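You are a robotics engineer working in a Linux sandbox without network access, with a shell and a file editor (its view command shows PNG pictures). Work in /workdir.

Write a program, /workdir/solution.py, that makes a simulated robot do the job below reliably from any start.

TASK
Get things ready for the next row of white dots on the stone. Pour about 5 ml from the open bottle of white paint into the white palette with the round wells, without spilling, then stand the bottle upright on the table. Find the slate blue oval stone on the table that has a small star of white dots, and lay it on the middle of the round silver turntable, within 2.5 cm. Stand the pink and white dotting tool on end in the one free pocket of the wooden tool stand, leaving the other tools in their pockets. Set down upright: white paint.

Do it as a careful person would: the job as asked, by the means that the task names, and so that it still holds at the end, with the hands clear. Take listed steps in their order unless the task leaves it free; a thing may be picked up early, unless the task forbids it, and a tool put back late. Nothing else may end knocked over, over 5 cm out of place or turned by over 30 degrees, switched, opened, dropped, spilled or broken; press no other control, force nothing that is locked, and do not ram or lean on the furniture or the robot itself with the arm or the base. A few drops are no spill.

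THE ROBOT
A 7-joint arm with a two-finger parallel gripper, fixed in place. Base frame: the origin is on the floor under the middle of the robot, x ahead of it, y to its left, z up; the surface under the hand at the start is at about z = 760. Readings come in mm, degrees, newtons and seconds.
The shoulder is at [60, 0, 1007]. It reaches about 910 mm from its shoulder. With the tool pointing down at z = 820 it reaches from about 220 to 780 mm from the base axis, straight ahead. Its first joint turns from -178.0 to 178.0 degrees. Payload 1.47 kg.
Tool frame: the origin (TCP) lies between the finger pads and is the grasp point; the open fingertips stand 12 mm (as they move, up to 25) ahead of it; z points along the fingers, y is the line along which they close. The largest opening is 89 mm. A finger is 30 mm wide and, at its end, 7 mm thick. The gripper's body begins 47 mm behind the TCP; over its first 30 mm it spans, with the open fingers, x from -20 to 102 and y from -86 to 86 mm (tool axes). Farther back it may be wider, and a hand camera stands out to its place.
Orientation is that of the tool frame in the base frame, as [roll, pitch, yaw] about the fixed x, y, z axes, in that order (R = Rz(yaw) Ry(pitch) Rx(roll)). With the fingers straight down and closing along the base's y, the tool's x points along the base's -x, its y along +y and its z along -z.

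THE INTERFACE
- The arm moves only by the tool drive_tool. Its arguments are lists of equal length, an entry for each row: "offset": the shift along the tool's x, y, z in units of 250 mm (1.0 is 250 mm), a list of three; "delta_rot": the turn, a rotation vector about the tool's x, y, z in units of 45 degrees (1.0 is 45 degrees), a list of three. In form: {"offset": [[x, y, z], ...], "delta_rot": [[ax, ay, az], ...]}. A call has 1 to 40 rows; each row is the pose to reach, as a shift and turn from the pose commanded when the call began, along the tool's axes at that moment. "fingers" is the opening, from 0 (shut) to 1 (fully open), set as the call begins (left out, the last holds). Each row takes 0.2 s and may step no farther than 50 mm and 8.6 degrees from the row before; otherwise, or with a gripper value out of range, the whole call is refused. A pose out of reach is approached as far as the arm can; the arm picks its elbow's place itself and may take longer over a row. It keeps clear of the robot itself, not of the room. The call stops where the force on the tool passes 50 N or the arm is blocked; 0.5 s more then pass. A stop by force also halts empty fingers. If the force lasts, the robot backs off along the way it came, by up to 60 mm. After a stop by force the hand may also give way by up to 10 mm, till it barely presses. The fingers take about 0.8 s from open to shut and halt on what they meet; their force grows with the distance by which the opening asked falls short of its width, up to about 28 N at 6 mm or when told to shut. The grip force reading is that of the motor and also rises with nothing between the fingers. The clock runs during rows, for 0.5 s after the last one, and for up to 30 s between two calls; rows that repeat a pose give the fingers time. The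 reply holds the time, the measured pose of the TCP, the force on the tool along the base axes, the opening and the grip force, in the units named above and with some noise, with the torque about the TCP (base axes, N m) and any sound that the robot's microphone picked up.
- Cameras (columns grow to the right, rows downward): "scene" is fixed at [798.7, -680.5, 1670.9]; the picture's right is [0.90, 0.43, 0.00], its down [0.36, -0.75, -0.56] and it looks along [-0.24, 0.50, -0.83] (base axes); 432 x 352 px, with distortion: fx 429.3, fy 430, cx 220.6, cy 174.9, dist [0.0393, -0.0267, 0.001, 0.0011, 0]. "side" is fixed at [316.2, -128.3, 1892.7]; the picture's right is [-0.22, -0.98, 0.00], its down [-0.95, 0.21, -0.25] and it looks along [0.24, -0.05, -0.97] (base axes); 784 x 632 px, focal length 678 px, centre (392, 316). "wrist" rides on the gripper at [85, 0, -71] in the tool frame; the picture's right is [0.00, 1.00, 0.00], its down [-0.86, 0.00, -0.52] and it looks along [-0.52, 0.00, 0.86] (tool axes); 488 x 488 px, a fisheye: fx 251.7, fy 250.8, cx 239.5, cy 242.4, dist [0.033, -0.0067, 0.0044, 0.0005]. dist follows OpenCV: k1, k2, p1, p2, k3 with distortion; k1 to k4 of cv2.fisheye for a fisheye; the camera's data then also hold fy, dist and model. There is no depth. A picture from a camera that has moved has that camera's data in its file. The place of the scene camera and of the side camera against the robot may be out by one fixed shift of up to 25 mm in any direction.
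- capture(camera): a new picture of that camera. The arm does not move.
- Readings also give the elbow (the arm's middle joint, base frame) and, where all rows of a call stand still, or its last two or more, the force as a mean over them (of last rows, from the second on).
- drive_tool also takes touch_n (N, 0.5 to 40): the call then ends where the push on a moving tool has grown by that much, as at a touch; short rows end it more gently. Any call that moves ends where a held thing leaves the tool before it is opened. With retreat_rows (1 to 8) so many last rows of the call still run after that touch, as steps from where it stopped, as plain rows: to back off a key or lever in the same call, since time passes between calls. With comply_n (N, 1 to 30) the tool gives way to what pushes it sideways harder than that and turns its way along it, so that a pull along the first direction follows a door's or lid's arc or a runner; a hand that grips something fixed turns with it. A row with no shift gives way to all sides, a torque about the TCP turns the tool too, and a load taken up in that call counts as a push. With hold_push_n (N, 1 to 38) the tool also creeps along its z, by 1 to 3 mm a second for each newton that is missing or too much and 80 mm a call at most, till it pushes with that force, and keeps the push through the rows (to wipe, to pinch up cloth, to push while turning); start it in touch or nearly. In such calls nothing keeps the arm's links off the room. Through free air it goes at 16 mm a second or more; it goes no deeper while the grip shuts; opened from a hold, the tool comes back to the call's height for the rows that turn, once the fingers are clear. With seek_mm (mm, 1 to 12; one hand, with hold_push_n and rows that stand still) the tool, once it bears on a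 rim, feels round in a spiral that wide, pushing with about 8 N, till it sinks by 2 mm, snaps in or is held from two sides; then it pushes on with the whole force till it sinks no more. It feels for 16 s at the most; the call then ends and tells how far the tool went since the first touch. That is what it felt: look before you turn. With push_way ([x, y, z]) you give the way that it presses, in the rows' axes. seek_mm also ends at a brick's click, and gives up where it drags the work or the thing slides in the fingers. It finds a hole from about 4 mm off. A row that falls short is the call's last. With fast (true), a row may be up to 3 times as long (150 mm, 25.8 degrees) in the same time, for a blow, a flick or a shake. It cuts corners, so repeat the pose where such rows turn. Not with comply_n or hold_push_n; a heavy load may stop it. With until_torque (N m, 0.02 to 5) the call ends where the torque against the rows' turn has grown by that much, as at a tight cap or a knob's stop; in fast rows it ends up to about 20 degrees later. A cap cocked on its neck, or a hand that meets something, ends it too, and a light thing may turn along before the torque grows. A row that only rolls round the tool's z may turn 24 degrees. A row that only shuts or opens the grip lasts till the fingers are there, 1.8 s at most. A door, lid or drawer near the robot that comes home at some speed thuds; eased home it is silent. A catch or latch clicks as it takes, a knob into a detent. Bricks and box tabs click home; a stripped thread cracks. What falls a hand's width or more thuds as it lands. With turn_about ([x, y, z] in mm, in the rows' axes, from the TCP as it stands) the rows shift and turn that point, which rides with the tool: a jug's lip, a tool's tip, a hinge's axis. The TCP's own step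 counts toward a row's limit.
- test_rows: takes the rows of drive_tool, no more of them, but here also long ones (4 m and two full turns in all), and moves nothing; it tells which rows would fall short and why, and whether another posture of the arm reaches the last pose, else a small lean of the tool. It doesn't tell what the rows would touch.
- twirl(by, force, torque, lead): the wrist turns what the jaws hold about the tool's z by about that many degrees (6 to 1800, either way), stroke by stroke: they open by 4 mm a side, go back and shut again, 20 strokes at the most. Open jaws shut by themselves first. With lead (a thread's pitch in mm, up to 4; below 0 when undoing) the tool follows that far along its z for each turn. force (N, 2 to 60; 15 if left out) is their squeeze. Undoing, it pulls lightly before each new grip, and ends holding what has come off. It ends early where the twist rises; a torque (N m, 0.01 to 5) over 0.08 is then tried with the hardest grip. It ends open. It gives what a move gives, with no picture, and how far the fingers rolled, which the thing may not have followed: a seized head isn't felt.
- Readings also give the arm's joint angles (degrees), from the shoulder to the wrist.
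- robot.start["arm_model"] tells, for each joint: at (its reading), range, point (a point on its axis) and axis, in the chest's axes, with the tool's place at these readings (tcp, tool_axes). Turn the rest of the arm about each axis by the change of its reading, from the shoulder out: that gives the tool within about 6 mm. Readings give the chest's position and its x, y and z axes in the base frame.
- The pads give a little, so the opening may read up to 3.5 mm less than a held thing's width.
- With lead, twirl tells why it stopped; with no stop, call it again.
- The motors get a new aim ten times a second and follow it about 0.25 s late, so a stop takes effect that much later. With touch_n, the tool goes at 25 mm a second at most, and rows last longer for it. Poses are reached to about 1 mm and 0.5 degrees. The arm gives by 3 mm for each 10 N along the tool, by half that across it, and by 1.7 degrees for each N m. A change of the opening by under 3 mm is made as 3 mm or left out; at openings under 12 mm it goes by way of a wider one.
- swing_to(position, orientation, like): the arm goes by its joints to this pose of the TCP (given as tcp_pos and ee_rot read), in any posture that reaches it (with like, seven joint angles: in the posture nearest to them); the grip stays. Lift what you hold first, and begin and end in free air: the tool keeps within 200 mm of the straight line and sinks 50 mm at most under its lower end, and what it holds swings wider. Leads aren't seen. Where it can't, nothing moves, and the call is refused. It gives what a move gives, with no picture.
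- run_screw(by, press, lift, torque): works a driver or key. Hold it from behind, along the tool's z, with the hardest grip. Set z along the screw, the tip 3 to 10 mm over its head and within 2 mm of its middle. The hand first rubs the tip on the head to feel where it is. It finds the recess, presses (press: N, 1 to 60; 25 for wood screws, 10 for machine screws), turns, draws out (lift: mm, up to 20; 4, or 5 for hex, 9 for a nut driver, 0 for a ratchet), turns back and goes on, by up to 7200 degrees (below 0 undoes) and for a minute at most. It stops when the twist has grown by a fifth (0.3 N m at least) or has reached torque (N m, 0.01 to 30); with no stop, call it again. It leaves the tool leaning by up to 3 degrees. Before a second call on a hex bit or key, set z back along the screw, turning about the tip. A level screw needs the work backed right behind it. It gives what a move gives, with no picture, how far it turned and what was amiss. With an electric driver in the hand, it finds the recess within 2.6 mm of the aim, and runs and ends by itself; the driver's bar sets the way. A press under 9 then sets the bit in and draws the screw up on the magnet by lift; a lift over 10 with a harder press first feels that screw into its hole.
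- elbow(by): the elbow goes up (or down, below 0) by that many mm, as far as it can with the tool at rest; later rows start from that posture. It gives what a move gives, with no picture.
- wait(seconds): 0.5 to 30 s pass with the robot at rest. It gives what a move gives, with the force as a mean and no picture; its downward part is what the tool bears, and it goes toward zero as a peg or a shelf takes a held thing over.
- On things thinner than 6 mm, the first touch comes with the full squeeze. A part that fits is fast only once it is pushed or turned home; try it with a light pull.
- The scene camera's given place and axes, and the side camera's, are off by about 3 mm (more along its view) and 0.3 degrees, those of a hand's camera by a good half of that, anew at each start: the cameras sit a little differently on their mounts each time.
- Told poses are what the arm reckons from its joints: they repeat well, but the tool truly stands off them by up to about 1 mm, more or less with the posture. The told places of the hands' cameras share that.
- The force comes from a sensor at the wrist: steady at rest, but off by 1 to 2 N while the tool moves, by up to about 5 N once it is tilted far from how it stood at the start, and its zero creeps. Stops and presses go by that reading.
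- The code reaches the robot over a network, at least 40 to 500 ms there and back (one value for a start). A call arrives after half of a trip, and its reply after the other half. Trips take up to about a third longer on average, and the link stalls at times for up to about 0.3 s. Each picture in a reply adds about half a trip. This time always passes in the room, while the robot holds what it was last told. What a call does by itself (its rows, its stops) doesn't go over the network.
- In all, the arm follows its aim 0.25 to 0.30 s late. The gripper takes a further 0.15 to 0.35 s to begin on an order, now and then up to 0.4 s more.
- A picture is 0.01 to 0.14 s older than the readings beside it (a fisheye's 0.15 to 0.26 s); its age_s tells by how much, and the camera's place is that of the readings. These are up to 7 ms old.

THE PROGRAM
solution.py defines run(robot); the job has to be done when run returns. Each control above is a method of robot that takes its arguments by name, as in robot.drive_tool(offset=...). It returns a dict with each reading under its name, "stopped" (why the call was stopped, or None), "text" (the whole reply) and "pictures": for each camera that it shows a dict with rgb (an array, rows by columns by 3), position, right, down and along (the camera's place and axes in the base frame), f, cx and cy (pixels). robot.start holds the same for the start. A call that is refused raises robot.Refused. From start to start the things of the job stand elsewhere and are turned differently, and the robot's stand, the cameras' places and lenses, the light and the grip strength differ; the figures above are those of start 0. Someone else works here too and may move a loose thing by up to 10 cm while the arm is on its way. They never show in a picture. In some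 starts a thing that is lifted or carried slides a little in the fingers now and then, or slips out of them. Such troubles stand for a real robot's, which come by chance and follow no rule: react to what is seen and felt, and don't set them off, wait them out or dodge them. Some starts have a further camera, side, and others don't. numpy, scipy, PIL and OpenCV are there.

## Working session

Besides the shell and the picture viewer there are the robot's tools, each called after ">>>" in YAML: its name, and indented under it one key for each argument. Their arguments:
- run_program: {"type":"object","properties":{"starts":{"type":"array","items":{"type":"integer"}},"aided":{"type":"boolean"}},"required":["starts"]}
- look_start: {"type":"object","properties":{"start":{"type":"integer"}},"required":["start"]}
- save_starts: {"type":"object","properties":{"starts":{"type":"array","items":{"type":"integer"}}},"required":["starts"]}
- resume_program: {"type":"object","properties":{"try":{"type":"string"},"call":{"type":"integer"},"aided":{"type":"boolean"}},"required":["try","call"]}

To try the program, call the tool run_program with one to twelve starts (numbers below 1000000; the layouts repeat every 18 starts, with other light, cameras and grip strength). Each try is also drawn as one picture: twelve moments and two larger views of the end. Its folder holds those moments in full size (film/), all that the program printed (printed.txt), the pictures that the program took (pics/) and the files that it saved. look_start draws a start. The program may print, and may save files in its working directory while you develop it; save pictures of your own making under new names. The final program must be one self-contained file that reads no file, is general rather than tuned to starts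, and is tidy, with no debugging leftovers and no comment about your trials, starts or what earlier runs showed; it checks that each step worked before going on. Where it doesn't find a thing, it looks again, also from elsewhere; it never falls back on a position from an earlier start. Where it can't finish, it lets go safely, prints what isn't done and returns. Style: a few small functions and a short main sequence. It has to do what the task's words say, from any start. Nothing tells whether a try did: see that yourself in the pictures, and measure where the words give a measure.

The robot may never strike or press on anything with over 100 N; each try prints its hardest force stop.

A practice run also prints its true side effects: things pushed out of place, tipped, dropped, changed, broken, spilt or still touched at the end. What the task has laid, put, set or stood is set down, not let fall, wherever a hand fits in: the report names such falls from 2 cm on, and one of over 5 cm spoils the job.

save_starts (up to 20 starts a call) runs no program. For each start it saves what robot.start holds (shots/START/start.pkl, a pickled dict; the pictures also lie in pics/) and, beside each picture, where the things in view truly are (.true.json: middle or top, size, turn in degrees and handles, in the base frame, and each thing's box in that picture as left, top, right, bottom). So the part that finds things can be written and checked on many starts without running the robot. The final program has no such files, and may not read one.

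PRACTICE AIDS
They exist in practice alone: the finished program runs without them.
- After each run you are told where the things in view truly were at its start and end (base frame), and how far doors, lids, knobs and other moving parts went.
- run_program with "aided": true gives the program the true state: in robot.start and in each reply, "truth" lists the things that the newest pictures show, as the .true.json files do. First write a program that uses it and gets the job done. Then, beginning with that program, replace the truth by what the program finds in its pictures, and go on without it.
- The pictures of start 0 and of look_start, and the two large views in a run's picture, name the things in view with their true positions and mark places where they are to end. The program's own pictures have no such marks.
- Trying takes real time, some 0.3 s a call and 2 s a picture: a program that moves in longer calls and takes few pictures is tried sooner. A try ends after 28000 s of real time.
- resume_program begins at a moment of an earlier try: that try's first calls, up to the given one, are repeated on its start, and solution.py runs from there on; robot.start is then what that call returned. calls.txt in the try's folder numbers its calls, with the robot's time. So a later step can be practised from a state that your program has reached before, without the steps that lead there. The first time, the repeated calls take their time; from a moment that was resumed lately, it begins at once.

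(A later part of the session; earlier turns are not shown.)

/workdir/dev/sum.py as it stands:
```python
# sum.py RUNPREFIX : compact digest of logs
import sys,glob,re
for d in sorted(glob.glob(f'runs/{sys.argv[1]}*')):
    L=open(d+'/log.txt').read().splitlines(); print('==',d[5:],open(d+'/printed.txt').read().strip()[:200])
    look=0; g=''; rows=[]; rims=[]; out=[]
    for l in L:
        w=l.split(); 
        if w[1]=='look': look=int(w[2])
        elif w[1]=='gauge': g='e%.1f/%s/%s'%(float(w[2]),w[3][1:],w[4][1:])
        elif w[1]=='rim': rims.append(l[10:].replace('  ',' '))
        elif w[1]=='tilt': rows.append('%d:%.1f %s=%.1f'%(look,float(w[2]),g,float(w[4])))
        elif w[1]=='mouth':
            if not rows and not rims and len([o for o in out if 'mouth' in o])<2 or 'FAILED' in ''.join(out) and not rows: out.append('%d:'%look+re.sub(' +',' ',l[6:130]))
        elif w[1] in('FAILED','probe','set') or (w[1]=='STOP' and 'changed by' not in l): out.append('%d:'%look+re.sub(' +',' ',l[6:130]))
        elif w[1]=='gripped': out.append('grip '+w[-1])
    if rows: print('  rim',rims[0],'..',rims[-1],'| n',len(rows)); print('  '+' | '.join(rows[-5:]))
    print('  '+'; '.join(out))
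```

>>> run_program:
  starts: [1027,1028,1029,1030,1031,1032,1033,1034,1035,1036,1037,1038]

```text
start 1027: the program ran to its end; ended at 274 s after 161 calls; force stops 0; side effects: none; picture: runs/041_start1027/film.png
truly, at the start (base frame, mm): white paint bottle middle [426.0, 222.0, 810.0], turned 106.0 degrees; paint palette middle [799.0, 203.0, 767.0], turned -121.0 degrees; craft table top [670.0, 100.0, 760.0], turned -90.0 degrees; slate blue oval stone middle [568.0, 198.0, 770.0], turned -87.0 degrees; turntable top top [630.0, -170.0, 793.0], turned -90.0 degrees; pink and white dotting tool middle [753.0, 44.0, 766.0], turned 4.0 degrees; free tool stand pocket top [912.0, -8.0, 768.0], turned -90.0 degrees; black round stone middle [600.0, -330.0, 770.0], turned -82.0 degrees; turntable plate middle [630.0, -170.0, 788.0], turned to -0.0 degrees (shut 0.0, open 360.0); painting turntable middle [630.0, -170.0, 770.0], turned -90.0 degrees; teal oval stone middle [595.0, -430.0, 769.0], turned -10.0 degrees; varnish brush middle [675.0, -400.0, 765.0], turned 91.0 degrees
truly, at the end (base frame, mm): white paint bottle middle [425.0, 221.0, 810.0], turned 114.0 degrees; paint palette middle [799.0, 203.0, 767.0], turned -121.0 degrees; craft table top [670.0, 100.0, 760.0], turned -90.0 degrees; slate blue oval stone middle [631.0, -170.0, 802.0], turned -107.0 degrees; turntable top top [630.0, -170.0, 793.0], turned -90.0 degrees; pink and white dotting tool middle [914.0, -10.0, 836.0], turned -47.0 degrees; free tool stand pocket top [912.0, -8.0, 768.0], turned -90.0 degrees; paper towel middle [688.0, 112.0, 760.0], its own corners [[556.0, 259.0, 760.0], [539.0, -18.0, 761.0], [819.0, -37.0, 760.0], [836.0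, 243.0, 760.0]], 100% lying open; turntable plate middle [630.0, -170.0, 788.0], turned to 0.0 degrees (shut 0.0, open 360.0); paint bottle cap middle [460.0, 350.0, 767.0], turned -90.0 degrees; cotton swab middle [691.0, -85.0, 762.0], turned -100.0 degrees; painting turntable middle [630.0, -170.0, 770.0], turned -90.0 degrees
truly, parts that move: turntable plate turns from 0 (shut) to 360 (open) degrees: -0 at the start, -0 to -0 on the way, 0 at the end; work lamp head turns from -40 (shut) to 40 (open) degrees: -0 at the start, -0 to -0 on the way, -0 at the end

start 1028: the program ran to its end; ended at 342 s after 225 calls; force stops 0; side effects: none; picture: runs/041_start1028/film.png
truly, at the start (base frame, mm): white paint bottle middle [261.0, 107.0, 810.0], turned 114.0 degrees; paint palette middle [711.0, 56.0, 767.0], turned -167.0 degrees; craft table top [620.0, -50.0, 760.0], turned -90.0 degrees; slate blue oval stone middle [511.0, -38.0, 770.0], turned -87.0 degrees; turntable top top [580.0, -320.0, 793.0], turned -90.0 degrees; pink and white dotting tool middle [703.0, -106.0, 766.0], turned 4.0 degrees; free tool stand pocket top [862.0, -158.0, 768.0], turned -90.0 degrees; paint bottle cap middle [410.0, 200.0, 767.0], turned -90.0 degrees; small mixing cup middle [545.0, 295.0, 780.0], turned -90.0 degrees; blue paint pot middle [610.0, 200.0, 774.0], turned -90.0 degrees; pink pot lid middle [650.0, 285.0, 784.0], turned -90.0 degrees; pink paint pot middle [650.0, 285.0, 773.0], turned -90.0 degrees; paint bottle cap middle [750.0, 240.0, 856.0], turned -105.0 degrees; bare oval cement stone middle [550.0, 410.0, 769.0], turned -102.0 degrees; wooden stirring stick middle [603.0, 370.0, 761.0], turned -94.0 degrees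; teal pot lid middle [665.0, 360.0, 784.0], turned -90.0 degrees
truly, at the end (base frame, mm): white paint bottle middle [257.0, 114.0, 810.0], turned 103.0 degrees; paint palette middle [712.0, 56.0, 767.0], turned -167.0 degrees; craft table top [620.0, -50.0, 760.0], turned -90.0 degrees; slate blue oval stone middle [578.0, -320.0, 802.0], turned -125.0 degrees; turntable top top [580.0, -320.0, 793.0], turned -90.0 degrees; pink and white dotting tool middle [864.0, -161.0, 836.0], turned -63.0 degrees; free tool stand pocket top [862.0, -158.0, 768.0], turned -90.0 degrees; paint bottle cap middle [410.0, 200.0, 767.0], turned -90.0 degrees; blue paint pot middle [610.0, 200.0, 774.0], turned -90.0 degrees; paper towel middle [638.0, -38.0, 760.0], its own corners [[507.0, 111.0, 760.0], [489.0, -169.0, 760.0], [769.0, -187.0, 760.0], [787.0, 93.0, 760.0]], 100% lying open; small mixing cup middle [545.0, 295.0, 780.0], turned -90.0 degrees; paint bottle cap middle [750.0, 240.0, 856.0], turned -105.0 degrees; work lamp head middle [860.0, -3.0, 1171.0], turned to -0.0 degrees (shut -40.0, open 40.0); pink pot lid middle [650.0, 285.0, 784.0], turned -90.0 degrees; pink paint pot middle [650.0, 285.0, 773.0], turned -90.0 degrees
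truly, parts that move: work lamp head turns from -40 (shut) to 40 (open) degrees: -0 at the start, -0 to -0 on the way, -0 at the end; left table drawer slides from 0 (shut) to 320 (open) mm: 0 at the start, 0 to 0 on the way, 0 at the end; turntable plate turns from 0 (shut) to 360 (open) degrees: -0 at the start, -0 to 0.3 on the way, 0.2 at the end

start 1029: the program ran to its end; ended at 276 s after 138 calls; force stops 0; side effects: none; picture: runs/041_start1029/film.png
truly, at the start (base frame, mm): white paint bottle middle [285.0, 415.0, 810.0], turned -149.0 degrees; paint palette middle [731.0, 325.0, 767.0], turned -131.0 degrees; craft table top [620.0, 200.0, 760.0], turned -90.0 degrees; slate blue oval stone middle [530.0, 88.0, 770.0], turned -87.0 degrees; turntable top top [580.0, -70.0, 793.0], turned -90.0 degrees; pink and white dotting tool middle [703.0, 144.0, 766.0], turned 4.0 degrees; free tool stand pocket top [862.0, 92.0, 768.0], turned -90.0 degrees; paint bottle cap middle [410.0, 450.0, 767.0], turned -90.0 degrees; small mixing cup middle [545.0, 545.0, 780.0], turned -90.0 degrees; blue paint pot middle [610.0, 450.0, 774.0], turned -90.0 degrees
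truly, at the end (base frame, mm): white paint bottle middle [285.0, 416.0, 810.0], turned -159.0 degrees; paint palette middle [731.0, 325.0, 767.0], turned -131.0 degrees; craft table top [620.0, 200.0, 760.0], turned -90.0 degrees; slate blue oval stone middle [580.0, -70.0, 802.0], turned -97.0 degrees; turntable top top [580.0, -70.0, 793.0], turned -90.0 degrees; pink and white dotting tool middle [864.0, 90.0, 836.0], turned -30.0 degrees; free tool stand pocket top [862.0, 92.0, 768.0], turned -90.0 degrees; turntable plate middle [580.0, -70.0, 788.0], turned to 0.2 degrees (shut 0.0, open 360.0); cotton swab middle [641.0, 15.0, 762.0], turned -100.0 degrees; cotton swab middle [663.0, 15.0, 762.0], turned -93.0 degrees; paper towel middle [638.0, 212.0, 760.0], its own corners [[507.0, 361.0, 760.0], [489.0, 81.0, 760.0], [769.0, 63.0, 760.0], [787.0, 343.0, 760.0]], 100% lying open; cotton swab middle [685.0, 15.0, 762.0], turned -86.0 degrees; rinsing water cup middle [750.0, -35.0, 798.0], turned -90.0 degrees; work lamp head middle [860.0, 247.0, 1171.0], turned to -0.0 degrees (shut -40.0, open 40.0)
truly, parts that move: turntable plate turns from 0 (shut) to 360 (open) degrees: -0 at the start, -0 to 0.2 on the way, 0.2 at the end; work lamp head turns from -40 (shut) to 40 (open) degrees: -0 at the start, -0 to -0 on the way, -0 at the end

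start 1030: the program ran to its end; ended at 236 s after 137 calls; force stops 0; side effects: none; picture: runs/041_start1030/film.png
truly, at the start (base frame, mm): white paint bottle middle [335.0, 228.0, 810.0], turned -78.0 degrees; paint palette middle [725.0, 61.0, 767.0], turned 84.0 degrees; craft table top [620.0, -50.0, 760.0], turned -90.0 degrees; slate blue oval stone middle [531.0, -38.0, 770.0], turned -87.0 degrees; turntable top top [580.0, -320.0, 793.0], turned -90.0 degrees; pink and white dotting tool middle [703.0, -106.0, 766.0], turned 4.0 degrees; free tool stand pocket top [862.0, -158.0, 768.0], turned -90.0 degrees; turntable plate middle [580.0, -320.0, 788.0], turned to -0.0 degrees (shut 0.0, open 360.0); cotton swab middle [641.0, -235.0, 762.0], turned -100.0 degrees; black round stone middle [550.0, -480.0, 770.0], turned -82.0 degrees; cotton swab middle [663.0, -235.0, 762.0], turned -93.0 degrees; cotton swab middle [685.0, -235.0, 762.0], turned -86.0 degrees
truly, at the end (base frame, mm): white paint bottle middle [335.0, 228.0, 810.0], turned -80.0 degrees; paint palette middle [725.0, 61.0, 767.0], turned 84.0 degrees; craft table top [620.0, -50.0, 760.0], turned -90.0 degrees; slate blue oval stone middle [581.0, -320.0, 802.0], turned -122.0 degrees; turntable top top [580.0, -320.0, 793.0], turned -90.0 degrees; pink and white dotting tool middle [863.0, -161.0, 836.0], turned -78.0 degrees; free tool stand pocket top [862.0, -158.0, 768.0], turned -90.0 degrees; paint bottle cap middle [410.0, 200.0, 767.0], turned -90.0 degrees; blue paint pot middle [610.0, 200.0, 774.0], turned -90.0 degrees; paper towel middle [638.0, -38.0, 760.0], its own corners [[507.0, 111.0, 760.0], [489.0, -169.0, 760.0], [769.0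, -187.0, 760.0], [787.0, 93.0, 760.0]], 100% lying open; small mixing cup middle [545.0, 295.0, 780.0], turned -90.0 degrees; work lamp head middle [860.0, -3.0, 1171.0], turned to -0.0 degrees (shut -40.0, open 40.0); paint bottle cap middle [750.0, 240.0, 856.0], turned -105.0 degrees; pink pot lid middle [650.0, 285.0, 784.0], turned -90.0 degrees; pink paint pot middle [650.0, 285.0, 773.0], turned -90.0 degrees
truly, parts that move: turntable plate turns from 0 (shut) to 360 (open) degrees: -0 at the start, -0 to -0 on the way, -0 at the end; work lamp head turns from -40 (shut) to 40 (open) degrees: -0 at the start, -0 to -0 on the way, -0 at the end

start 1031: the program ran to its end; ended at 389 s after 233 calls; force stops 0; side effects: spilled 8 ml or g; something was spilt; picture: runs/041_start1031/film.png
truly, at the start (base frame, mm): white paint bottle middle [368.0, 210.0, 810.0], turned 5.0 degrees; paint palette middle [563.0, 359.0, 766.0], turned -176.0 degrees; craft table top [670.0, 200.0, 760.0], turned -90.0 degrees; slate blue oval stone middle [710.0, 342.0, 770.0], turned -87.0 degrees; turntable top top [630.0, -70.0, 793.0], turned -90.0 degrees; pink and white dotting tool middle [753.0, 144.0, 766.0], turned 4.0 degrees; free tool stand pocket top [912.0, 92.0, 768.0], turned -90.0 degrees; turntable plate middle [630.0, -70.0, 788.0], turned to -0.0 degrees (shut 0.0, open 360.0)
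truly, at the end (base frame, mm): white paint bottle middle [363.0, 220.0, 810.0], turned 6.0 degrees; paint palette middle [564.0, 359.0, 766.0], turned -176.0 degrees; craft table top [670.0, 200.0, 760.0], turned -90.0 degrees; slate blue oval stone middle [631.0, -70.0, 802.0], turned -97.0 degrees; turntable top top [630.0, -70.0, 793.0], turned -89.0 degrees; pink and white dotting tool middle [914.0, 90.0, 836.0], turned -37.0 degrees; free tool stand pocket top [912.0, 92.0, 768.0], turned -90.0 degrees; turntable plate middle [630.0, -70.0, 788.0], turned to 0.7 degrees (shut 0.0, open 360.0); cotton swab middle [691.0, 15.0, 762.0], turned -100.0 degrees; cotton swab middle [713.0, 15.0, 762.0], turned -93.0 degrees; paper towel middle [688.0, 212.0, 760.0], its own corners [[557.0, 360.0, 760.0], [539.0, 81.0, 760.0], [818.0, 63.0, 760.0], [837.0, 342.0, 760.0]], 100% lying open; cotton swab middle [735.0, 15.0, 762.0], turned -86.0 degrees
truly, parts that move: turntable plate turns from 0 (shut) to 360 (open) degrees: -0 at the start, -0 to 0.7 on the way, 0.7 at the end

start 1032: the program ran to its end; ended at 229 s after 131 calls; force stops 0; side effects: none; picture: runs/041_start1032/film.png
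truly, at the start (base frame, mm): white paint bottle middle [238.0, 85.0, 810.0], turned 101.0 degrees; paint palette middle [752.0, 203.0, 767.0], turned -69.0 degrees; craft table top [620.0, 100.0, 760.0], turned -90.0 degrees; slate blue oval stone middle [517.0, 194.0, 770.0], turned -87.0 degrees; turntable top top [580.0, -170.0, 793.0], turned -90.0 degrees; pink and white dotting tool middle [703.0, 44.0, 766.0], turned 4.0 degrees; free tool stand pocket top [862.0, -8.0, 768.0], turned -90.0 degrees; turntable plate middle [580.0, -170.0, 788.0], turned to -0.0 degrees (shut 0.0, open 360.0); painting turntable middle [580.0, -170.0, 770.0], turned -90.0 degrees; black round stone middle [550.0, -330.0, 770.0], turned -82.0 degrees
truly, at the end (base frame, mm): white paint bottle middle [238.0, 83.0, 810.0], turned 101.0 degrees; paint palette middle [752.0, 203.0, 767.0], turned -69.0 degrees; craft table top [620.0, 100.0, 760.0], turned -90.0 degrees; slate blue oval stone middle [580.0, -170.0, 802.0], turned -108.0 degrees; turntable top top [580.0, -170.0, 793.0], turned -90.0 degrees; pink and white dotting tool middle [864.0, -9.0, 836.0], turned -19.0 degrees; free tool stand pocket top [862.0, -8.0, 768.0], turned -90.0 degrees; paper towel middle [638.0, 112.0, 760.0], its own corners [[507.0, 260.0, 760.0], [489.0, -18.0, 760.0], [768.0, -37.0, 760.0], [787.0, 243.0, 760.0]], 100% lying open; turntable plate middle [580.0, -170.0, 788.0], turned to 0.0 degrees (shut 0.0, open 360.0); cotton swab middle [641.0, -85.0, 762.0], turned -100.0 degrees; work lamp head middle [860.0, 147.0, 1171.0], turned to -0.0 degrees (shut -40.0, open 40.0); cotton swab middle [663.0, -85.0, 762.0], turned -93.0 degrees; painting turntable middle [580.0, -170.0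, 770.0], turned -90.0 degrees; paint bottle cap middle [410.0, 350.0, 767.0], turned -90.0 degrees; cotton swab middle [685.0, -85.0, 762.0], turned -86.0 degrees
truly, parts that move: turntable plate turns from 0 (shut) to 360 (open) degrees: -0 at the start, -0.1 to -0 on the way, 0 at the end; work lamp head turns from -40 (shut) to 40 (open) degrees: -0 at the start, -0 to -0 on the way, -0 at the end

start 1033: the program ran to its end; ended at 316 s after 157 calls; force stops 0; side effects: none; picture: runs/041_start1033/film.png
truly, at the start (base frame, mm): white paint bottle middle [434.0, 166.0, 810.0], turned 71.0 degrees; paint palette middle [618.0, 272.0, 767.0], turned 49.0 degrees; craft table top [620.0, 150.0, 760.0], turned -90.0 degrees; slate blue oval stone middle [766.0, 263.0, 770.0], turned -87.0 degrees; turntable top top [580.0, -120.0, 793.0], turned -90.0 degrees; pink and white dotting tool middle [703.0, 94.0, 766.0], turned 4.0 degrees; free tool stand pocket top [862.0, 42.0, 768.0], turned -90.0 degrees; paper towel middle [638.0, 162.0, 760.0], its own corners [[507.0, 310.0, 760.0], [489.0, 31.0, 760.0], [769.0, 13.0, 760.0], [787.0, 293.0, 760.0]], 100% lying open; turntable plate middle [580.0, -120.0, 788.0], turned to -0.0 degrees (shut 0.0, open 360.0); cotton swab middle [641.0, -35.0, 762.0], turned -100.0 degrees; painting turntable middle [580.0, -120.0, 770.0], turned -90.0 degrees; cotton swab middle [663.0, -35.0, 762.0], turned -93.0 degrees; cotton swab middle [685.0, -35.0, 762.0], turned -86.0 degrees; paint bottle cap middle [410.0, 400.0, 767.0], turned -90.0 degrees; rinsing water cup middle [750.0, -85.0, 798.0], turned -90.0 degrees; work lamp head middle [860.0, 197.0, 1171.0], turned to -0.0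 degrees (shut -40.0, open 40.0)
truly, at the end (base frame, mm): white paint bottle middle [433.0, 170.0, 810.0], turned 84.0 degrees; paint palette middle [618.0, 272.0, 767.0], turned 49.0 degrees; craft table top [620.0, 150.0, 760.0], turned -90.0 degrees; slate blue oval stone middle [582.0, -121.0, 802.0], turned -103.0 degrees; turntable top top [580.0, -120.0, 793.0], turned -89.0 degrees; pink and white dotting tool middle [864.0, 39.0, 836.0], turned -60.0 degrees; free tool stand pocket top [862.0, 42.0, 768.0], turned -90.0 degrees; turntable plate middle [580.0, -120.0, 788.0], turned to 0.6 degrees (shut 0.0, open 360.0); paper towel middle [638.0, 162.0, 760.0], its own corners [[507.0, 310.0, 760.0], [490.0, 31.0, 760.0], [769.0, 13.0, 760.0], [787.0, 293.0, 760.0]], 100% lying open; cotton swab middle [641.0, -35.0, 762.0], turned -100.0 degrees; painting turntable middle [580.0, -120.0, 770.0], turned -90.0 degrees; cotton swab middle [663.0, -35.0, 762.0], turned -93.0 degrees; cotton swab middle [685.0, -35.0, 762.0], turned -86.0 degrees; work lamp head middle [860.0, 197.0, 1171.0], turned to -0.0 degrees (shut -40.0, open 40.0)
truly, parts that move: turntable plate turns from 0 (shut) to 360 (open) degrees: -0 at the start, -0 to 0.7 on the way, 0.6 at the end; work lamp head turns from -40 (shut) to 40 (open) degrees: -0 at the start, -0 to -0 on the way, -0 at the end; dial turns from 0 (shut) to 355 (open) degrees: 0 at the start, 0 to 0 on the way, 0 at the end

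start 1034: the program ran to its end; ended at 238 s after 146 calls; force stops 0; side effects: none; picture: runs/041_start1034/film.png
truly, at the start (base frame, mm): white paint bottle middle [431.0, 351.0, 810.0], turned -100.0 degrees; paint palette middle [724.0, 189.0, 767.0], turned 112.0 degrees; craft table top [620.0, 150.0, 760.0], turned -90.0 degrees; slate blue oval stone middle [527.0, 163.0, 770.0], turned -87.0 degrees; turntable top top [580.0, -120.0, 793.0], turned -90.0 degrees; pink and white dotting tool middle [703.0, 94.0, 766.0], turned 4.0 degrees; free tool stand pocket top [862.0, 42.0, 768.0], turned -90.0 degrees; turntable plate middle [580.0, -120.0, 788.0], turned to -0.0 degrees (shut 0.0, open 360.0); cotton swab middle [641.0, -35.0, 762.0], turned -100.0 degrees; painting turntable middle [580.0, -120.0, 770.0], turned -90.0 degrees; cotton swab middle [663.0, -35.0, 762.0], turned -93.0 degrees; paper towel middle [638.0, 162.0, 760.0], its own corners [[507.0, 310.0, 760.0], [489.0, 31.0, 760.0], [769.0, 13.0, 760.0], [787.0, 293.0, 760.0]], 100% lying open; cotton swab middle [685.0, -35.0, 762.0], turned -86.0 degrees; rinsing water cup middle [750.0, -85.0, 798.0], turned -90.0 degrees; work lamp head middle [860.0, 197.0, 1171.0], turned to -0.0 degrees (shut -40.0, open 40.0); green and white dotting tool middle [864.0, 74.0, 836.0], turned -43.0 degrees
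truly, at the end (base frame, mm): white paint bottle middle [432.0, 352.0, 810.0], turned -100.0 degrees; paint palette middle [724.0, 188.0, 767.0], turned 112.0 degrees; craft table top [620.0, 150.0, 760.0], turned -90.0 degrees; slate blue oval stone middle [578.0, -120.0, 802.0], turned -103.0 degrees; turntable top top [580.0, -120.0, 793.0], turned -90.0 degrees; pink and white dotting tool middle [864.0, 40.0, 836.0], turned -31.0 degrees; free tool stand pocket top [862.0, 42.0, 768.0], turned -90.0 degrees; turntable plate middle [580.0, -120.0, 788.0], turned to -0.0 degrees (shut 0.0, open 360.0); paper towel middle [638.0, 161.0, 760.0], its own corners [[508.0, 310.0, 760.0], [489.0, 30.0, 760.0], [768.0, 12.0, 760.0], [787.0, 291.0, 760.0]], 100% lying open; cotton swab middle [641.0, -35.0, 762.0], turned -100.0 degrees; painting turntable middle [580.0, -120.0, 770.0], turned -90.0 degrees; cotton swab middle [663.0, -35.0, 762.0], turned -93.0 degrees; cotton swab middle [685.0, -35.0, 762.0], turned -86.0 degrees; work lamp head middle [860.0, 197.0, 1171.0], turned to -0.0 degrees (shut -40.0, open 40.0)
truly, parts that move: turntable plate turns from 0 (shut) to 360 (open) degrees: -0 at the start, -0 to -0 on the way, -0 at the end; work lamp head turns from -40 (shut) to 40 (open) degrees: -0 at the start, -0 to -0 on the way, -0 at the end

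start 1035: the program ran to its end; ended at 261 s after 142 calls; force stops 0; side effects: none; picture: runs/041_start1035/film.png
truly, at the start (base frame, mm): white paint bottle middle [461.0, 548.0, 810.0], turned 165.0 degrees; paint palette middle [542.0, 266.0, 767.0], turned -103.0 degrees; craft table top [620.0, 250.0, 760.0], turned -90.0 degrees; slate blue oval stone middle [521.0, 402.0, 769.0], turned -87.0 degrees; turntable top top [580.0, -20.0, 793.0], turned -90.0 degrees; pink and white dotting tool middle [703.0, 194.0, 766.0], turned 4.0 degrees; free tool stand pocket top [862.0, 142.0, 768.0], turned -90.0 degrees; turntable plate middle [580.0, -20.0, 788.0], turned to -0.0 degrees (shut 0.0, open 360.0); painting turntable middle [580.0, -20.0, 770.0], turned -90.0 degrees; cotton swab middle [641.0, 65.0, 762.0], turned -100.0 degrees; cotton swab middle [663.0, 65.0, 762.0], turned -93.0 degrees; cotton swab middle [685.0, 65.0, 762.0], turned -86.0 degrees; paper towel middle [638.0, 262.0, 760.0], its own corners [[507.0, 410.0, 760.0], [490.0, 131.0, 760.0], [769.0, 113.0, 760.0], [787.0, 393.0, 760.0]], 100% lying open; black round stone middle [550.0, -180.0, 770.0], turned -82.0 degrees; rinsing water cup middle [750.0, 15.0, 798.0], turned -90.0 degrees; right table drawer middle [419.0, -130.0, 659.0], slid to 0.0 (shut 0.0, open 320.0)
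truly, at the end (base frame, mm): white paint bottle middle [461.0, 549.0, 810.0], turned 169.0 degrees; paint palette middle [542.0, 266.0, 767.0], turned -103.0 degrees; craft table top [620.0, 250.0, 760.0], turned -90.0 degrees; slate blue oval stone middle [581.0, -19.0, 802.0], turned -89.0 degrees; turntable top top [580.0, -20.0, 793.0], turned -89.0 degrees; pink and white dotting tool middle [864.0, 142.0, 836.0], turned -9.0 degrees; free tool stand pocket top [862.0, 142.0, 768.0], turned -90.0 degrees; turntable plate middle [580.0, -20.0, 788.0], turned to 0.6 degrees (shut 0.0, open 360.0); painting turntable middle [580.0, -20.0, 770.0], turned -90.0 degrees; cotton swab middle [641.0, 65.0, 762.0], turned -100.0 degrees; cotton swab middle [663.0, 65.0, 762.0], turned -93.0 degrees; cotton swab middle [685.0, 65.0, 762.0], turned -86.0 degrees; black round stone middle [550.0, -180.0, 770.0], turned -82.0 degrees; rinsing water cup middle [750.0, 15.0, 798.0], turned -90.0 degrees; paper towel middle [638.0, 262.0, 760.0], its own corners [[507.0, 410.0, 760.0], [489.0, 131.0, 760.0], [769.0, 113.0, 760.0], [787.0, 393.0, 760.0]], 100% lying open
truly, parts that move: turntable plate turns from 0 (shut) to 360 (open) degrees: -0 at the start, -0 to 0.6 on the way, 0.6 at the end; right table drawer slides from 0 (shut) to 320 (open) mm: 0 at the start, 0 to 0 on the way, 0 at the end

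start 1036: the program ran to its end; ended at 306 s after 144 calls; force stops 0; side effects: none; picture: runs/041_start1036/film.png
truly, at the start (base frame, mm): white paint bottle middle [362.0, 393.0, 810.0], turned -125.0 degrees; paint palette middle [553.0, 381.0, 767.0], turned 21.0 degrees; craft table top [620.0, 250.0, 760.0], turned -90.0 degrees; slate blue oval stone middle [553.0, 149.0, 770.0], turned -87.0 degrees; turntable top top [580.0, -20.0, 793.0], turned -90.0 degrees; pink and white dotting tool middle [703.0, 194.0, 766.0], turned 4.0 degrees; free tool stand pocket top [862.0, 142.0, 768.0], turned -90.0 degrees; paint bottle cap middle [410.0, 500.0, 767.0], turned -90.0 degrees
truly, at the end (base frame, mm): white paint bottle middle [361.0, 394.0, 810.0], turned -125.0 degrees; paint palette middle [553.0, 380.0, 767.0], turned 21.0 degrees; craft table top [620.0, 250.0, 760.0], turned -90.0 degrees; slate blue oval stone middle [582.0, -19.0, 802.0], turned -91.0 degrees; turntable top top [580.0, -20.0, 793.0], turned -89.0 degrees; pink and white dotting tool middle [864.0, 141.0, 836.0], turned -7.0 degrees; free tool stand pocket top [862.0, 142.0, 768.0], turned -90.0 degrees; turntable plate middle [580.0, -20.0, 788.0], turned to 1.1 degrees (shut 0.0, open 360.0); cotton swab middle [641.0, 65.0, 762.0], turned -100.0 degrees; cotton swab middle [663.0, 65.0, 762.0], turned -93.0 degrees; cotton swab middle [685.0, 65.0, 762.0], turned -86.0 degrees; black round stone middle [550.0, -180.0, 770.0], turned -82.0 degrees; rinsing water cup middle [750.0, 15.0, 798.0], turned -90.0 degrees; paper towel middle [638.0, 262.0, 760.0], its own corners [[507.0, 410.0, 760.0], [490.0, 130.0, 760.0], [769.0, 113.0, 760.0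], [786.0, 393.0, 760.0]], 100% lying open
truly, parts that move: turntable plate turns from 0 (shut) to 360 (open) degrees: -0 at the start, -0 to 1.1 on the way, 1.1 at the end

start 1037: the program ran to its end; ended at 239 s after 149 calls; force stops 0; side effects: none; picture: runs/041_start1037/film.png
truly, at the start (base frame, mm): white paint bottle middle [428.0, 313.0, 810.0], turned -76.0 degrees; paint palette middle [576.0, 287.0, 767.0], turned -101.0 degrees; craft table top [620.0, 200.0, 760.0], turned -90.0 degrees; slate blue oval stone middle [780.0, 261.0, 769.0], turned -87.0 degrees; turntable top top [580.0, -70.0, 793.0], turned -90.0 degrees; pink and white dotting tool middle [703.0, 144.0, 766.0], turned 4.0 degrees; free tool stand pocket top [862.0, 92.0, 768.0], turned -90.0 degrees; paint bottle cap middle [410.0, 450.0, 767.0], turned -90.0 degrees; small mixing cup middle [545.0, 545.0, 780.0], turned -90.0 degrees
truly, at the end (base frame, mm): white paint bottle middle [427.0, 315.0, 810.0], turned -70.0 degrees; paint palette middle [576.0, 287.0, 767.0], turned -101.0 degrees; craft table top [620.0, 200.0, 760.0], turned -90.0 degrees; slate blue oval stone middle [582.0, -70.0, 802.0], turned -97.0 degrees; turntable top top [580.0, -70.0, 793.0], turned -90.0 degrees; pink and white dotting tool middle [860.0, 94.0, 836.0], turned 142.0 degrees; free tool stand pocket top [862.0, 92.0, 768.0], turned -90.0 degrees; turntable plate middle [580.0, -70.0, 788.0], turned to -0.2 degrees (shut 0.0, open 360.0); painting turntable middle [580.0, -70.0, 770.0], turned -90.0 degrees; cotton swab middle [641.0, 15.0, 762.0], turned -100.0 degrees; cotton swab middle [663.0, 15.0, 762.0], turned -93.0 degrees; paper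 towel middle [638.0, 212.0, 760.0], its own corners [[508.0, 361.0, 760.0], [489.0, 81.0, 760.0], [768.0, 63.0, 760.0], [787.0, 342.0, 760.0]], 100% lying open; cotton swab middle [685.0, 15.0, 762.0], turned -86.0 degrees; rinsing water cup middle [750.0, -35.0, 798.0], turned -90.0 degrees; work lamp head middle [860.0, 247.0, 1171.0], turned to -0.0 degrees (shut -40.0, open 40.0)
truly, parts that move: turntable plate turns from 0 (shut) to 360 (open) degrees: -0 at the start, -0.3 to -0 on the way, -0.2 at the end; work lamp head turns from -40 (shut) to 40 (open) degrees: -0 at the start, -0 to -0 on the way, -0 at the end

start 1038: the program ran to its end; ended at 264 s after 127 calls; force stops 0; side effects: none; picture: runs/041_start1038/film.png
truly, at the start (base frame, mm): white paint bottle middle [292.0, 279.0, 810.0], turned 158.0 degrees; paint palette middle [670.0, 258.0, 767.0], turned -58.0 degrees; craft table top [620.0, 150.0, 760.0], turned -90.0 degrees; slate blue oval stone middle [511.0, 77.0, 770.0], turned -87.0 degrees; turntable top top [580.0, -120.0, 793.0], turned -90.0 degrees; pink and white dotting tool middle [703.0, 94.0, 766.0], turned 4.0 degrees; free tool stand pocket top [862.0, 42.0, 768.0], turned -90.0 degrees; black round stone middle [550.0, -280.0, 770.0], turned -82.0 degrees; turntable plate middle [580.0, -120.0, 788.0], turned to -0.0 degrees (shut 0.0, open 360.0); painting turntable middle [580.0, -120.0, 770.0], turned -90.0 degrees; teal oval stone middle [545.0, -380.0, 769.0], turned -10.0 degrees; varnish brush middle [625.0, -350.0, 765.0], turned 91.0 degrees; cotton swab middle [641.0, -35.0, 762.0], turned -100.0 degrees
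truly, at the end (base frame, mm): white paint bottle middle [292.0, 279.0, 810.0], turned 157.0 degrees; paint palette middle [670.0, 258.0, 767.0], turned -58.0 degrees; craft table top [620.0, 150.0, 760.0], turned -90.0 degrees; slate blue oval stone middle [579.0, -120.0, 802.0], turned -104.0 degrees; turntable top top [580.0, -120.0, 793.0], turned -92.0 degrees; pink and white dotting tool middle [864.0, 40.0, 836.0], turned -52.0 degrees; free tool stand pocket top [862.0, 42.0, 768.0], turned -90.0 degrees; turntable plate middle [580.0, -120.0, 788.0], turned to -1.6 degrees (shut 0.0, open 360.0); paper towel middle [638.0, 162.0, 760.0], its own corners [[507.0, 310.0, 760.0], [490.0, 31.0, 760.0], [769.0, 14.0, 760.0], [786.0, 293.0, 760.0]], 100% lying open; cotton swab middle [641.0, -35.0, 762.0], turned -100.0 degrees; painting turntable middle [580.0, -120.0, 770.0], turned -90.0 degrees; cotton swab middle [663.0, -35.0, 762.0], turned -93.0 degrees; cotton swab middle [685.0, -35.0, 762.0], turned -86.0 degrees; work lamp head middle [860.0, 197.0, 1171.0], turned to -0.0 degrees (shut -40.0, open 40.0)
truly, parts that move: turntable plate turns from 0 (shut) to 360 (open) degrees: -0 at the start, -1.6 to 0.1 on the way, -1.6 at the end; work lamp head turns from -40 (shut) to 40 (open) degrees: -0 at the start, -0 to -0 on the way, -0 at the end
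```

```bash
cd /workdir; python dev/sum.py 041 | cut -c1-700; python dev/pours.py 9 041
```

```text
== 041_start1027 
  rim [0.48 2.44 0. ] 0.61 .. [-0.59 1.97 0. ] 0.61 | n 23
  30:86.2 e9.4/.95/.70=0.0 | 31:86.5 e10.1/.92/.82=0.0 | 32:87.0 e11.6/.89/.73=0.0 | 33:87.3 e12.9/.88/.89=3.3 | 34:87.8 e13.8/.91/.89=4.1
  grip 33.90; 9:mouth [-0.54 0.31 0. ] 0.99 0.99; 11:mouth [-0.73 -0.38 0. ] 0.89 0.89; 34:set down [-0.1 -0.1 1. ]; grip 52.80; 40:STOP stopped in row 8: the held thing left the tool; the commanded pose is [0.0, 0.1, 0.3] 0.00; 40:FAILED the fingers have lost their hold; grip 52.80; 45:set down [ 1.01 -0.21 0.13]; grip 9.60; 53:probe [0. 0.] 45.84
== 041_start1028 
  rim [1.01 0.27 0. ] 0.87 .. [0.62 1.07 0. ] 0.83 | n 49
  57:96.5 e9.0/.94/.65=0.0 | 58:97.0 e11.0/.92/.59=0.0 | 59:97.3 e12.2/.91/.85=2.9 | 60:97.8 e12.8/.91/.91=3.6 | 61:98.2 e14.7/.88/.95=4.3
  grip 33.80; 5:mouth [ 1.26 0.44 -31.26] 0.21 0.99; 5:FAILED the bottle has slid in the fingers; 5:set down [ 0.2 0. 29.8]; grip 32.70; 10:mouth [-0.23 0.45 -0. ] 0.99 0.99; 12:mouth [-0.23 0.45 -0. ] 0.21 0.50; 13:mouth [-0.23 0.45 -0. ] 0.15 0.77; 61:set down [-0.1 0.1 5.6]; grip 52.80; 67:STOP stopped in row 6: the held thing left the tool; the commanded pose is [1.2, -0.7, 0.7] 41.00; 67:FAILED the fingers have lost their hold; grip 52.80; 72:set down [-0.14 -0.8 4.82]; grip 9.50; 80:probe [0. 0.] 44.94
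== 041_start1029 
  rim [0.57 0.89 0. ] 0.61 .. [0.98 0.65 0. ] 0.77 | n 26
  29:87.3 e11.1/.86/.78=0.0 | 30:87.8 e11.3/.94/.71=2.5 | 31:88.2 e12.2/.91/.83=3.1 | 32:88.5 e12.9/.82/.89=3.7 | 33:89.0 e17.3/.81/.24=4.3
  grip 34.10; 5:mouth [ 0.56 0.08 -0. ] 0.93 0.94; 7:mouth [-0.65 -0.41 0. ] 0.80 0.82; 33:set down [-0.3 0.4 -0.2]; grip 52.80; 39:set down [0.97 0.27 0.92]; grip 9.60; 47:probe [0. 0.] 44.60
== 041_start1030 
  rim [1.14 1.33 0. ] 0.74 .. [0.74 0.63 0. ] 0.62 | n 25
  28:87.0 e9.3/.93/.80=0.0 | 29:87.3 e10.4/.94/.90=0.0 | 30:87.8 e12.6/.84/.89=0.0 | 31:88.2 e13.4/.80/.89=3.8 | 32:88.5 e16.8/.68/.33=4.4
  grip 32.80; 5:mouth [ 0.62 0.48 -0. ] 0.99 0.99; 7:mouth [ 0.42 -0.19 -0. ] 0.74 0.78; 32:set down [0.3 0.1 2.2]; grip 52.80; 38:set down [ 0.74 -0.1 1.22]; grip 9.50; 46:probe [0. 0.] 45.61
== 041_start1031 
  rim [ 0.21 -0.89 0. ] 0.38 .. [-0.08 1.78 0. ] 0.86 | n 42
  55:89.0 e22.6/.27/.32=0.0 | 56:89.3 e21.8/.33/.25=0.0 | 57:89.8 e20.5/.38/.35=0.0 | 67:76.0 e14.9/.77/.51=0.0 | 68:77.0 e14.5/.87/.72=4.9
  grip 32.80; 6:mouth [-0.09 -0.15 -0. ] 0.99 0.99; 8:mouth [-4.41 -0.21 -0. ] 0.90 0.91; 21:FAILED the well is not under the bottle's lip; 21:set down [0. 0.1 2.4]; grip 32.80; 58:FAILED the well is not under the bottle's lip; 58:set down [ 0. 0.2 -3.5]; grip 32.80; 68:set down [ 0.7 -0.5 0.9]; grip 52.80; 74:set down [ 0.02 -0.45 1.5 ]; grip 9.70; 82:probe [0. 0.] 41.70
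== 041_start1032 
  rim [0.89 1.49 0. ] 0.62 .. [0.48 0.44 0. ] 0.30 | n 22
  25:85.8 e9.9/.95/.77=0.0 | 26:86.2 e11.0/.91/.53=0.0 | 27:86.5 e12.2/.75/.80=2.9 | 28:87.0 e12.9/.76/.75=3.6 | 29:87.3 e14.6/.83/.87=4.3
  grip 33.90; 5:mouth [ 0.37 -0.08 -0. ] 0.85 0.85; 7:mouth [ 0.29 -0.37 -0. ] 0.94 0.94; 29:set down [ 0. -0.6 1.9]; grip 52.80; 35:set down [ 0.46 -0.28 0.92]; grip 9.60; 43:probe [0. 0.] 45.66
== 041_start1033 
  rim [1.29 1.19 0. ] 0.64 .. [ 0.37 -0.33 0. ] 0.51 | n 34
  37:90.5 e8.9/.84/.69=0.0 | 38:91.0 e11.2/.76/.80=0.0 | 39:91.3 e14.1/.75/.85=3.1 | 40:91.8 e16.7/.47/.64=3.7 | 41:92.2 e21.5/.82/.12=5.8
  grip 33.80; 5:mouth [-0.61 -0.06 -0. ] 0.99 0.99; 7:mouth [-0.59 -0.36 -0. ] 0.71 0.71; 41:set down [0.4 0. 0.5]; grip 52.90; 48:set down [ 1.53 -0.77 0.8 ]; grip 9.70; 56:probe [0. 0.] 45.38
== 041_start1034 
  rim [0.28 0.3 0. ] 0.63 .. [-0.65 -1.02 0. ] 0.35 | n 29
  33:88.5 e9.1/.90/.69=0.0 | 34:89.0 e9.9/.91/.55=0.0 | 35:89.3 e12.1/.88/.87=0.0 | 36:89.8 e13.0/.81/.81=3.5 | 37:90.2 e13.4/.73/.90=4.2
  grip 33.50; 6:mouth [-1.12 -0.37 0. ] 0.99 0.99; 8:mouth [-0.92 -1. 0. ] 0.89 0.89; 37:set down [ 0.9 0.2 -1. ]; grip 52.90; 43:set down [-0.13 -0.15 0.92]; grip 9.70; 51:probe [0. 0.] 44.65
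== 041_start1035 
  rim [ 0.77 -0.14 0. ] 0.82 .. [ 0.56 -0.41 0. ] 0.93 | n 24
  30:86.5 e11.0/.88/.68=0.0 | 31:87.0 e11.4/.89/.79=2.5 | 32:87.3 e12.5/.91/.90=3.2 | 33:87.8 e13.8/.95/.96=3.9 | 34:88.2 e14.8/.83/.83=4.8
  grip 33.60; 8:mouth [-0.43 -0.11 -0. ] 0.99 0.99; 10:mouth [-0.47 -0.58 -0. ] 0.90 0.91; 34:set down [ 0.1 -0.1 0.5]; grip 52.80; 41:set down [0.77 0.06 8.71]; grip 9.60; 49:probe [0. 0.] 44.05
== 041_start1036 
  rim [1.82 4.23 0. ] 0.60 .. [0.26 3.3 0. ] 0.47 | n 16
  20:83.3 e8.0/.62/.23=0.0 | 21:83.8 e21.5/.50/.23=0.0 | 22:84.2 e8.0/.53/.20=0.0 | 23:84.5 e21.5/.53/.17=0.0 | 24:85.0 e21.4/.52/.18=6.9
  grip 33.90; 6:mouth [-0.34 -0.09 -0. ] 0.98 0.98; 8:mouth [-0.34 -0.09 -0. ] 0.38 0.59; 24:set down [-0.2 0.4 -0.8]; grip 52.80; 30:set down [ 1.25 -0.28 0.62]; grip 9.40; 38:probe [0. 0.] 26.47; 39:probe [-1.74 0.46] 26.77; 40:probe [1.27 1.27] 26.67; 41:probe [ 0.47 -1.74] 26.87; 42:probe [ 1.74 -0.46] 26.47; 43:probe [-0.47 1.74] 26.67; 44:probe [-1.27 -1.27] 45.17
== 041_start1037 
  rim [ 1.44 -0.47 0. ] 0.84 .. [1.23 0.19 0. ] 0.89 | n 30
  34:89.0 e9.8/.92/.64=0.0 | 35:89.3 e10.9/.96/.66=0.0 | 36:89.8 e12.5/.97/.92=2.5 | 37:90.2 e13.4/.97/.94=3.8 | 38:90.5 e14.1/.99/.96=4.5
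  grip 33.90; 6:mouth [-0.11 0.45 -0. ] 0.99 0.99; 8:mouth [ 0.17 -0.27 -0. ] 0.68 0.75; 38:set down [-0.1 0.3 -0.8]; grip 52.80; 44:set down [0.76 0.02 1.5 ]; grip 9.40; 52:probe [0. 0.] 43.07
== 041_start1038 
  rim [0.95 0.77 0. ] 0.80 .. [ 0.68 -0.23 0. ] 0.57 | n 20
  23:85.0 e8.8/.88/.59=0.0 | 24:85.3 e10.2/.92/.75=0.0 | 25:85.8 e11.8/.93/.89=0.0 | 26:86.2 e12.6/.83/.80=3.3 | 27:86.5 e14.1/.79/.95=4.1
  grip 34.00; 5:mouth [ 0.16 0.26 -0. ] 0.92 0.93; 7:mouth [-0.2 -0.45 -0. ] 0.78 0.79; 27:set down [ 0.1 -0.4 1.2]; grip 52.80; 33:set down [ 0.41 -0.52 1.32]; grip 9.70; 41:probe [0. 0.] 45.31
```

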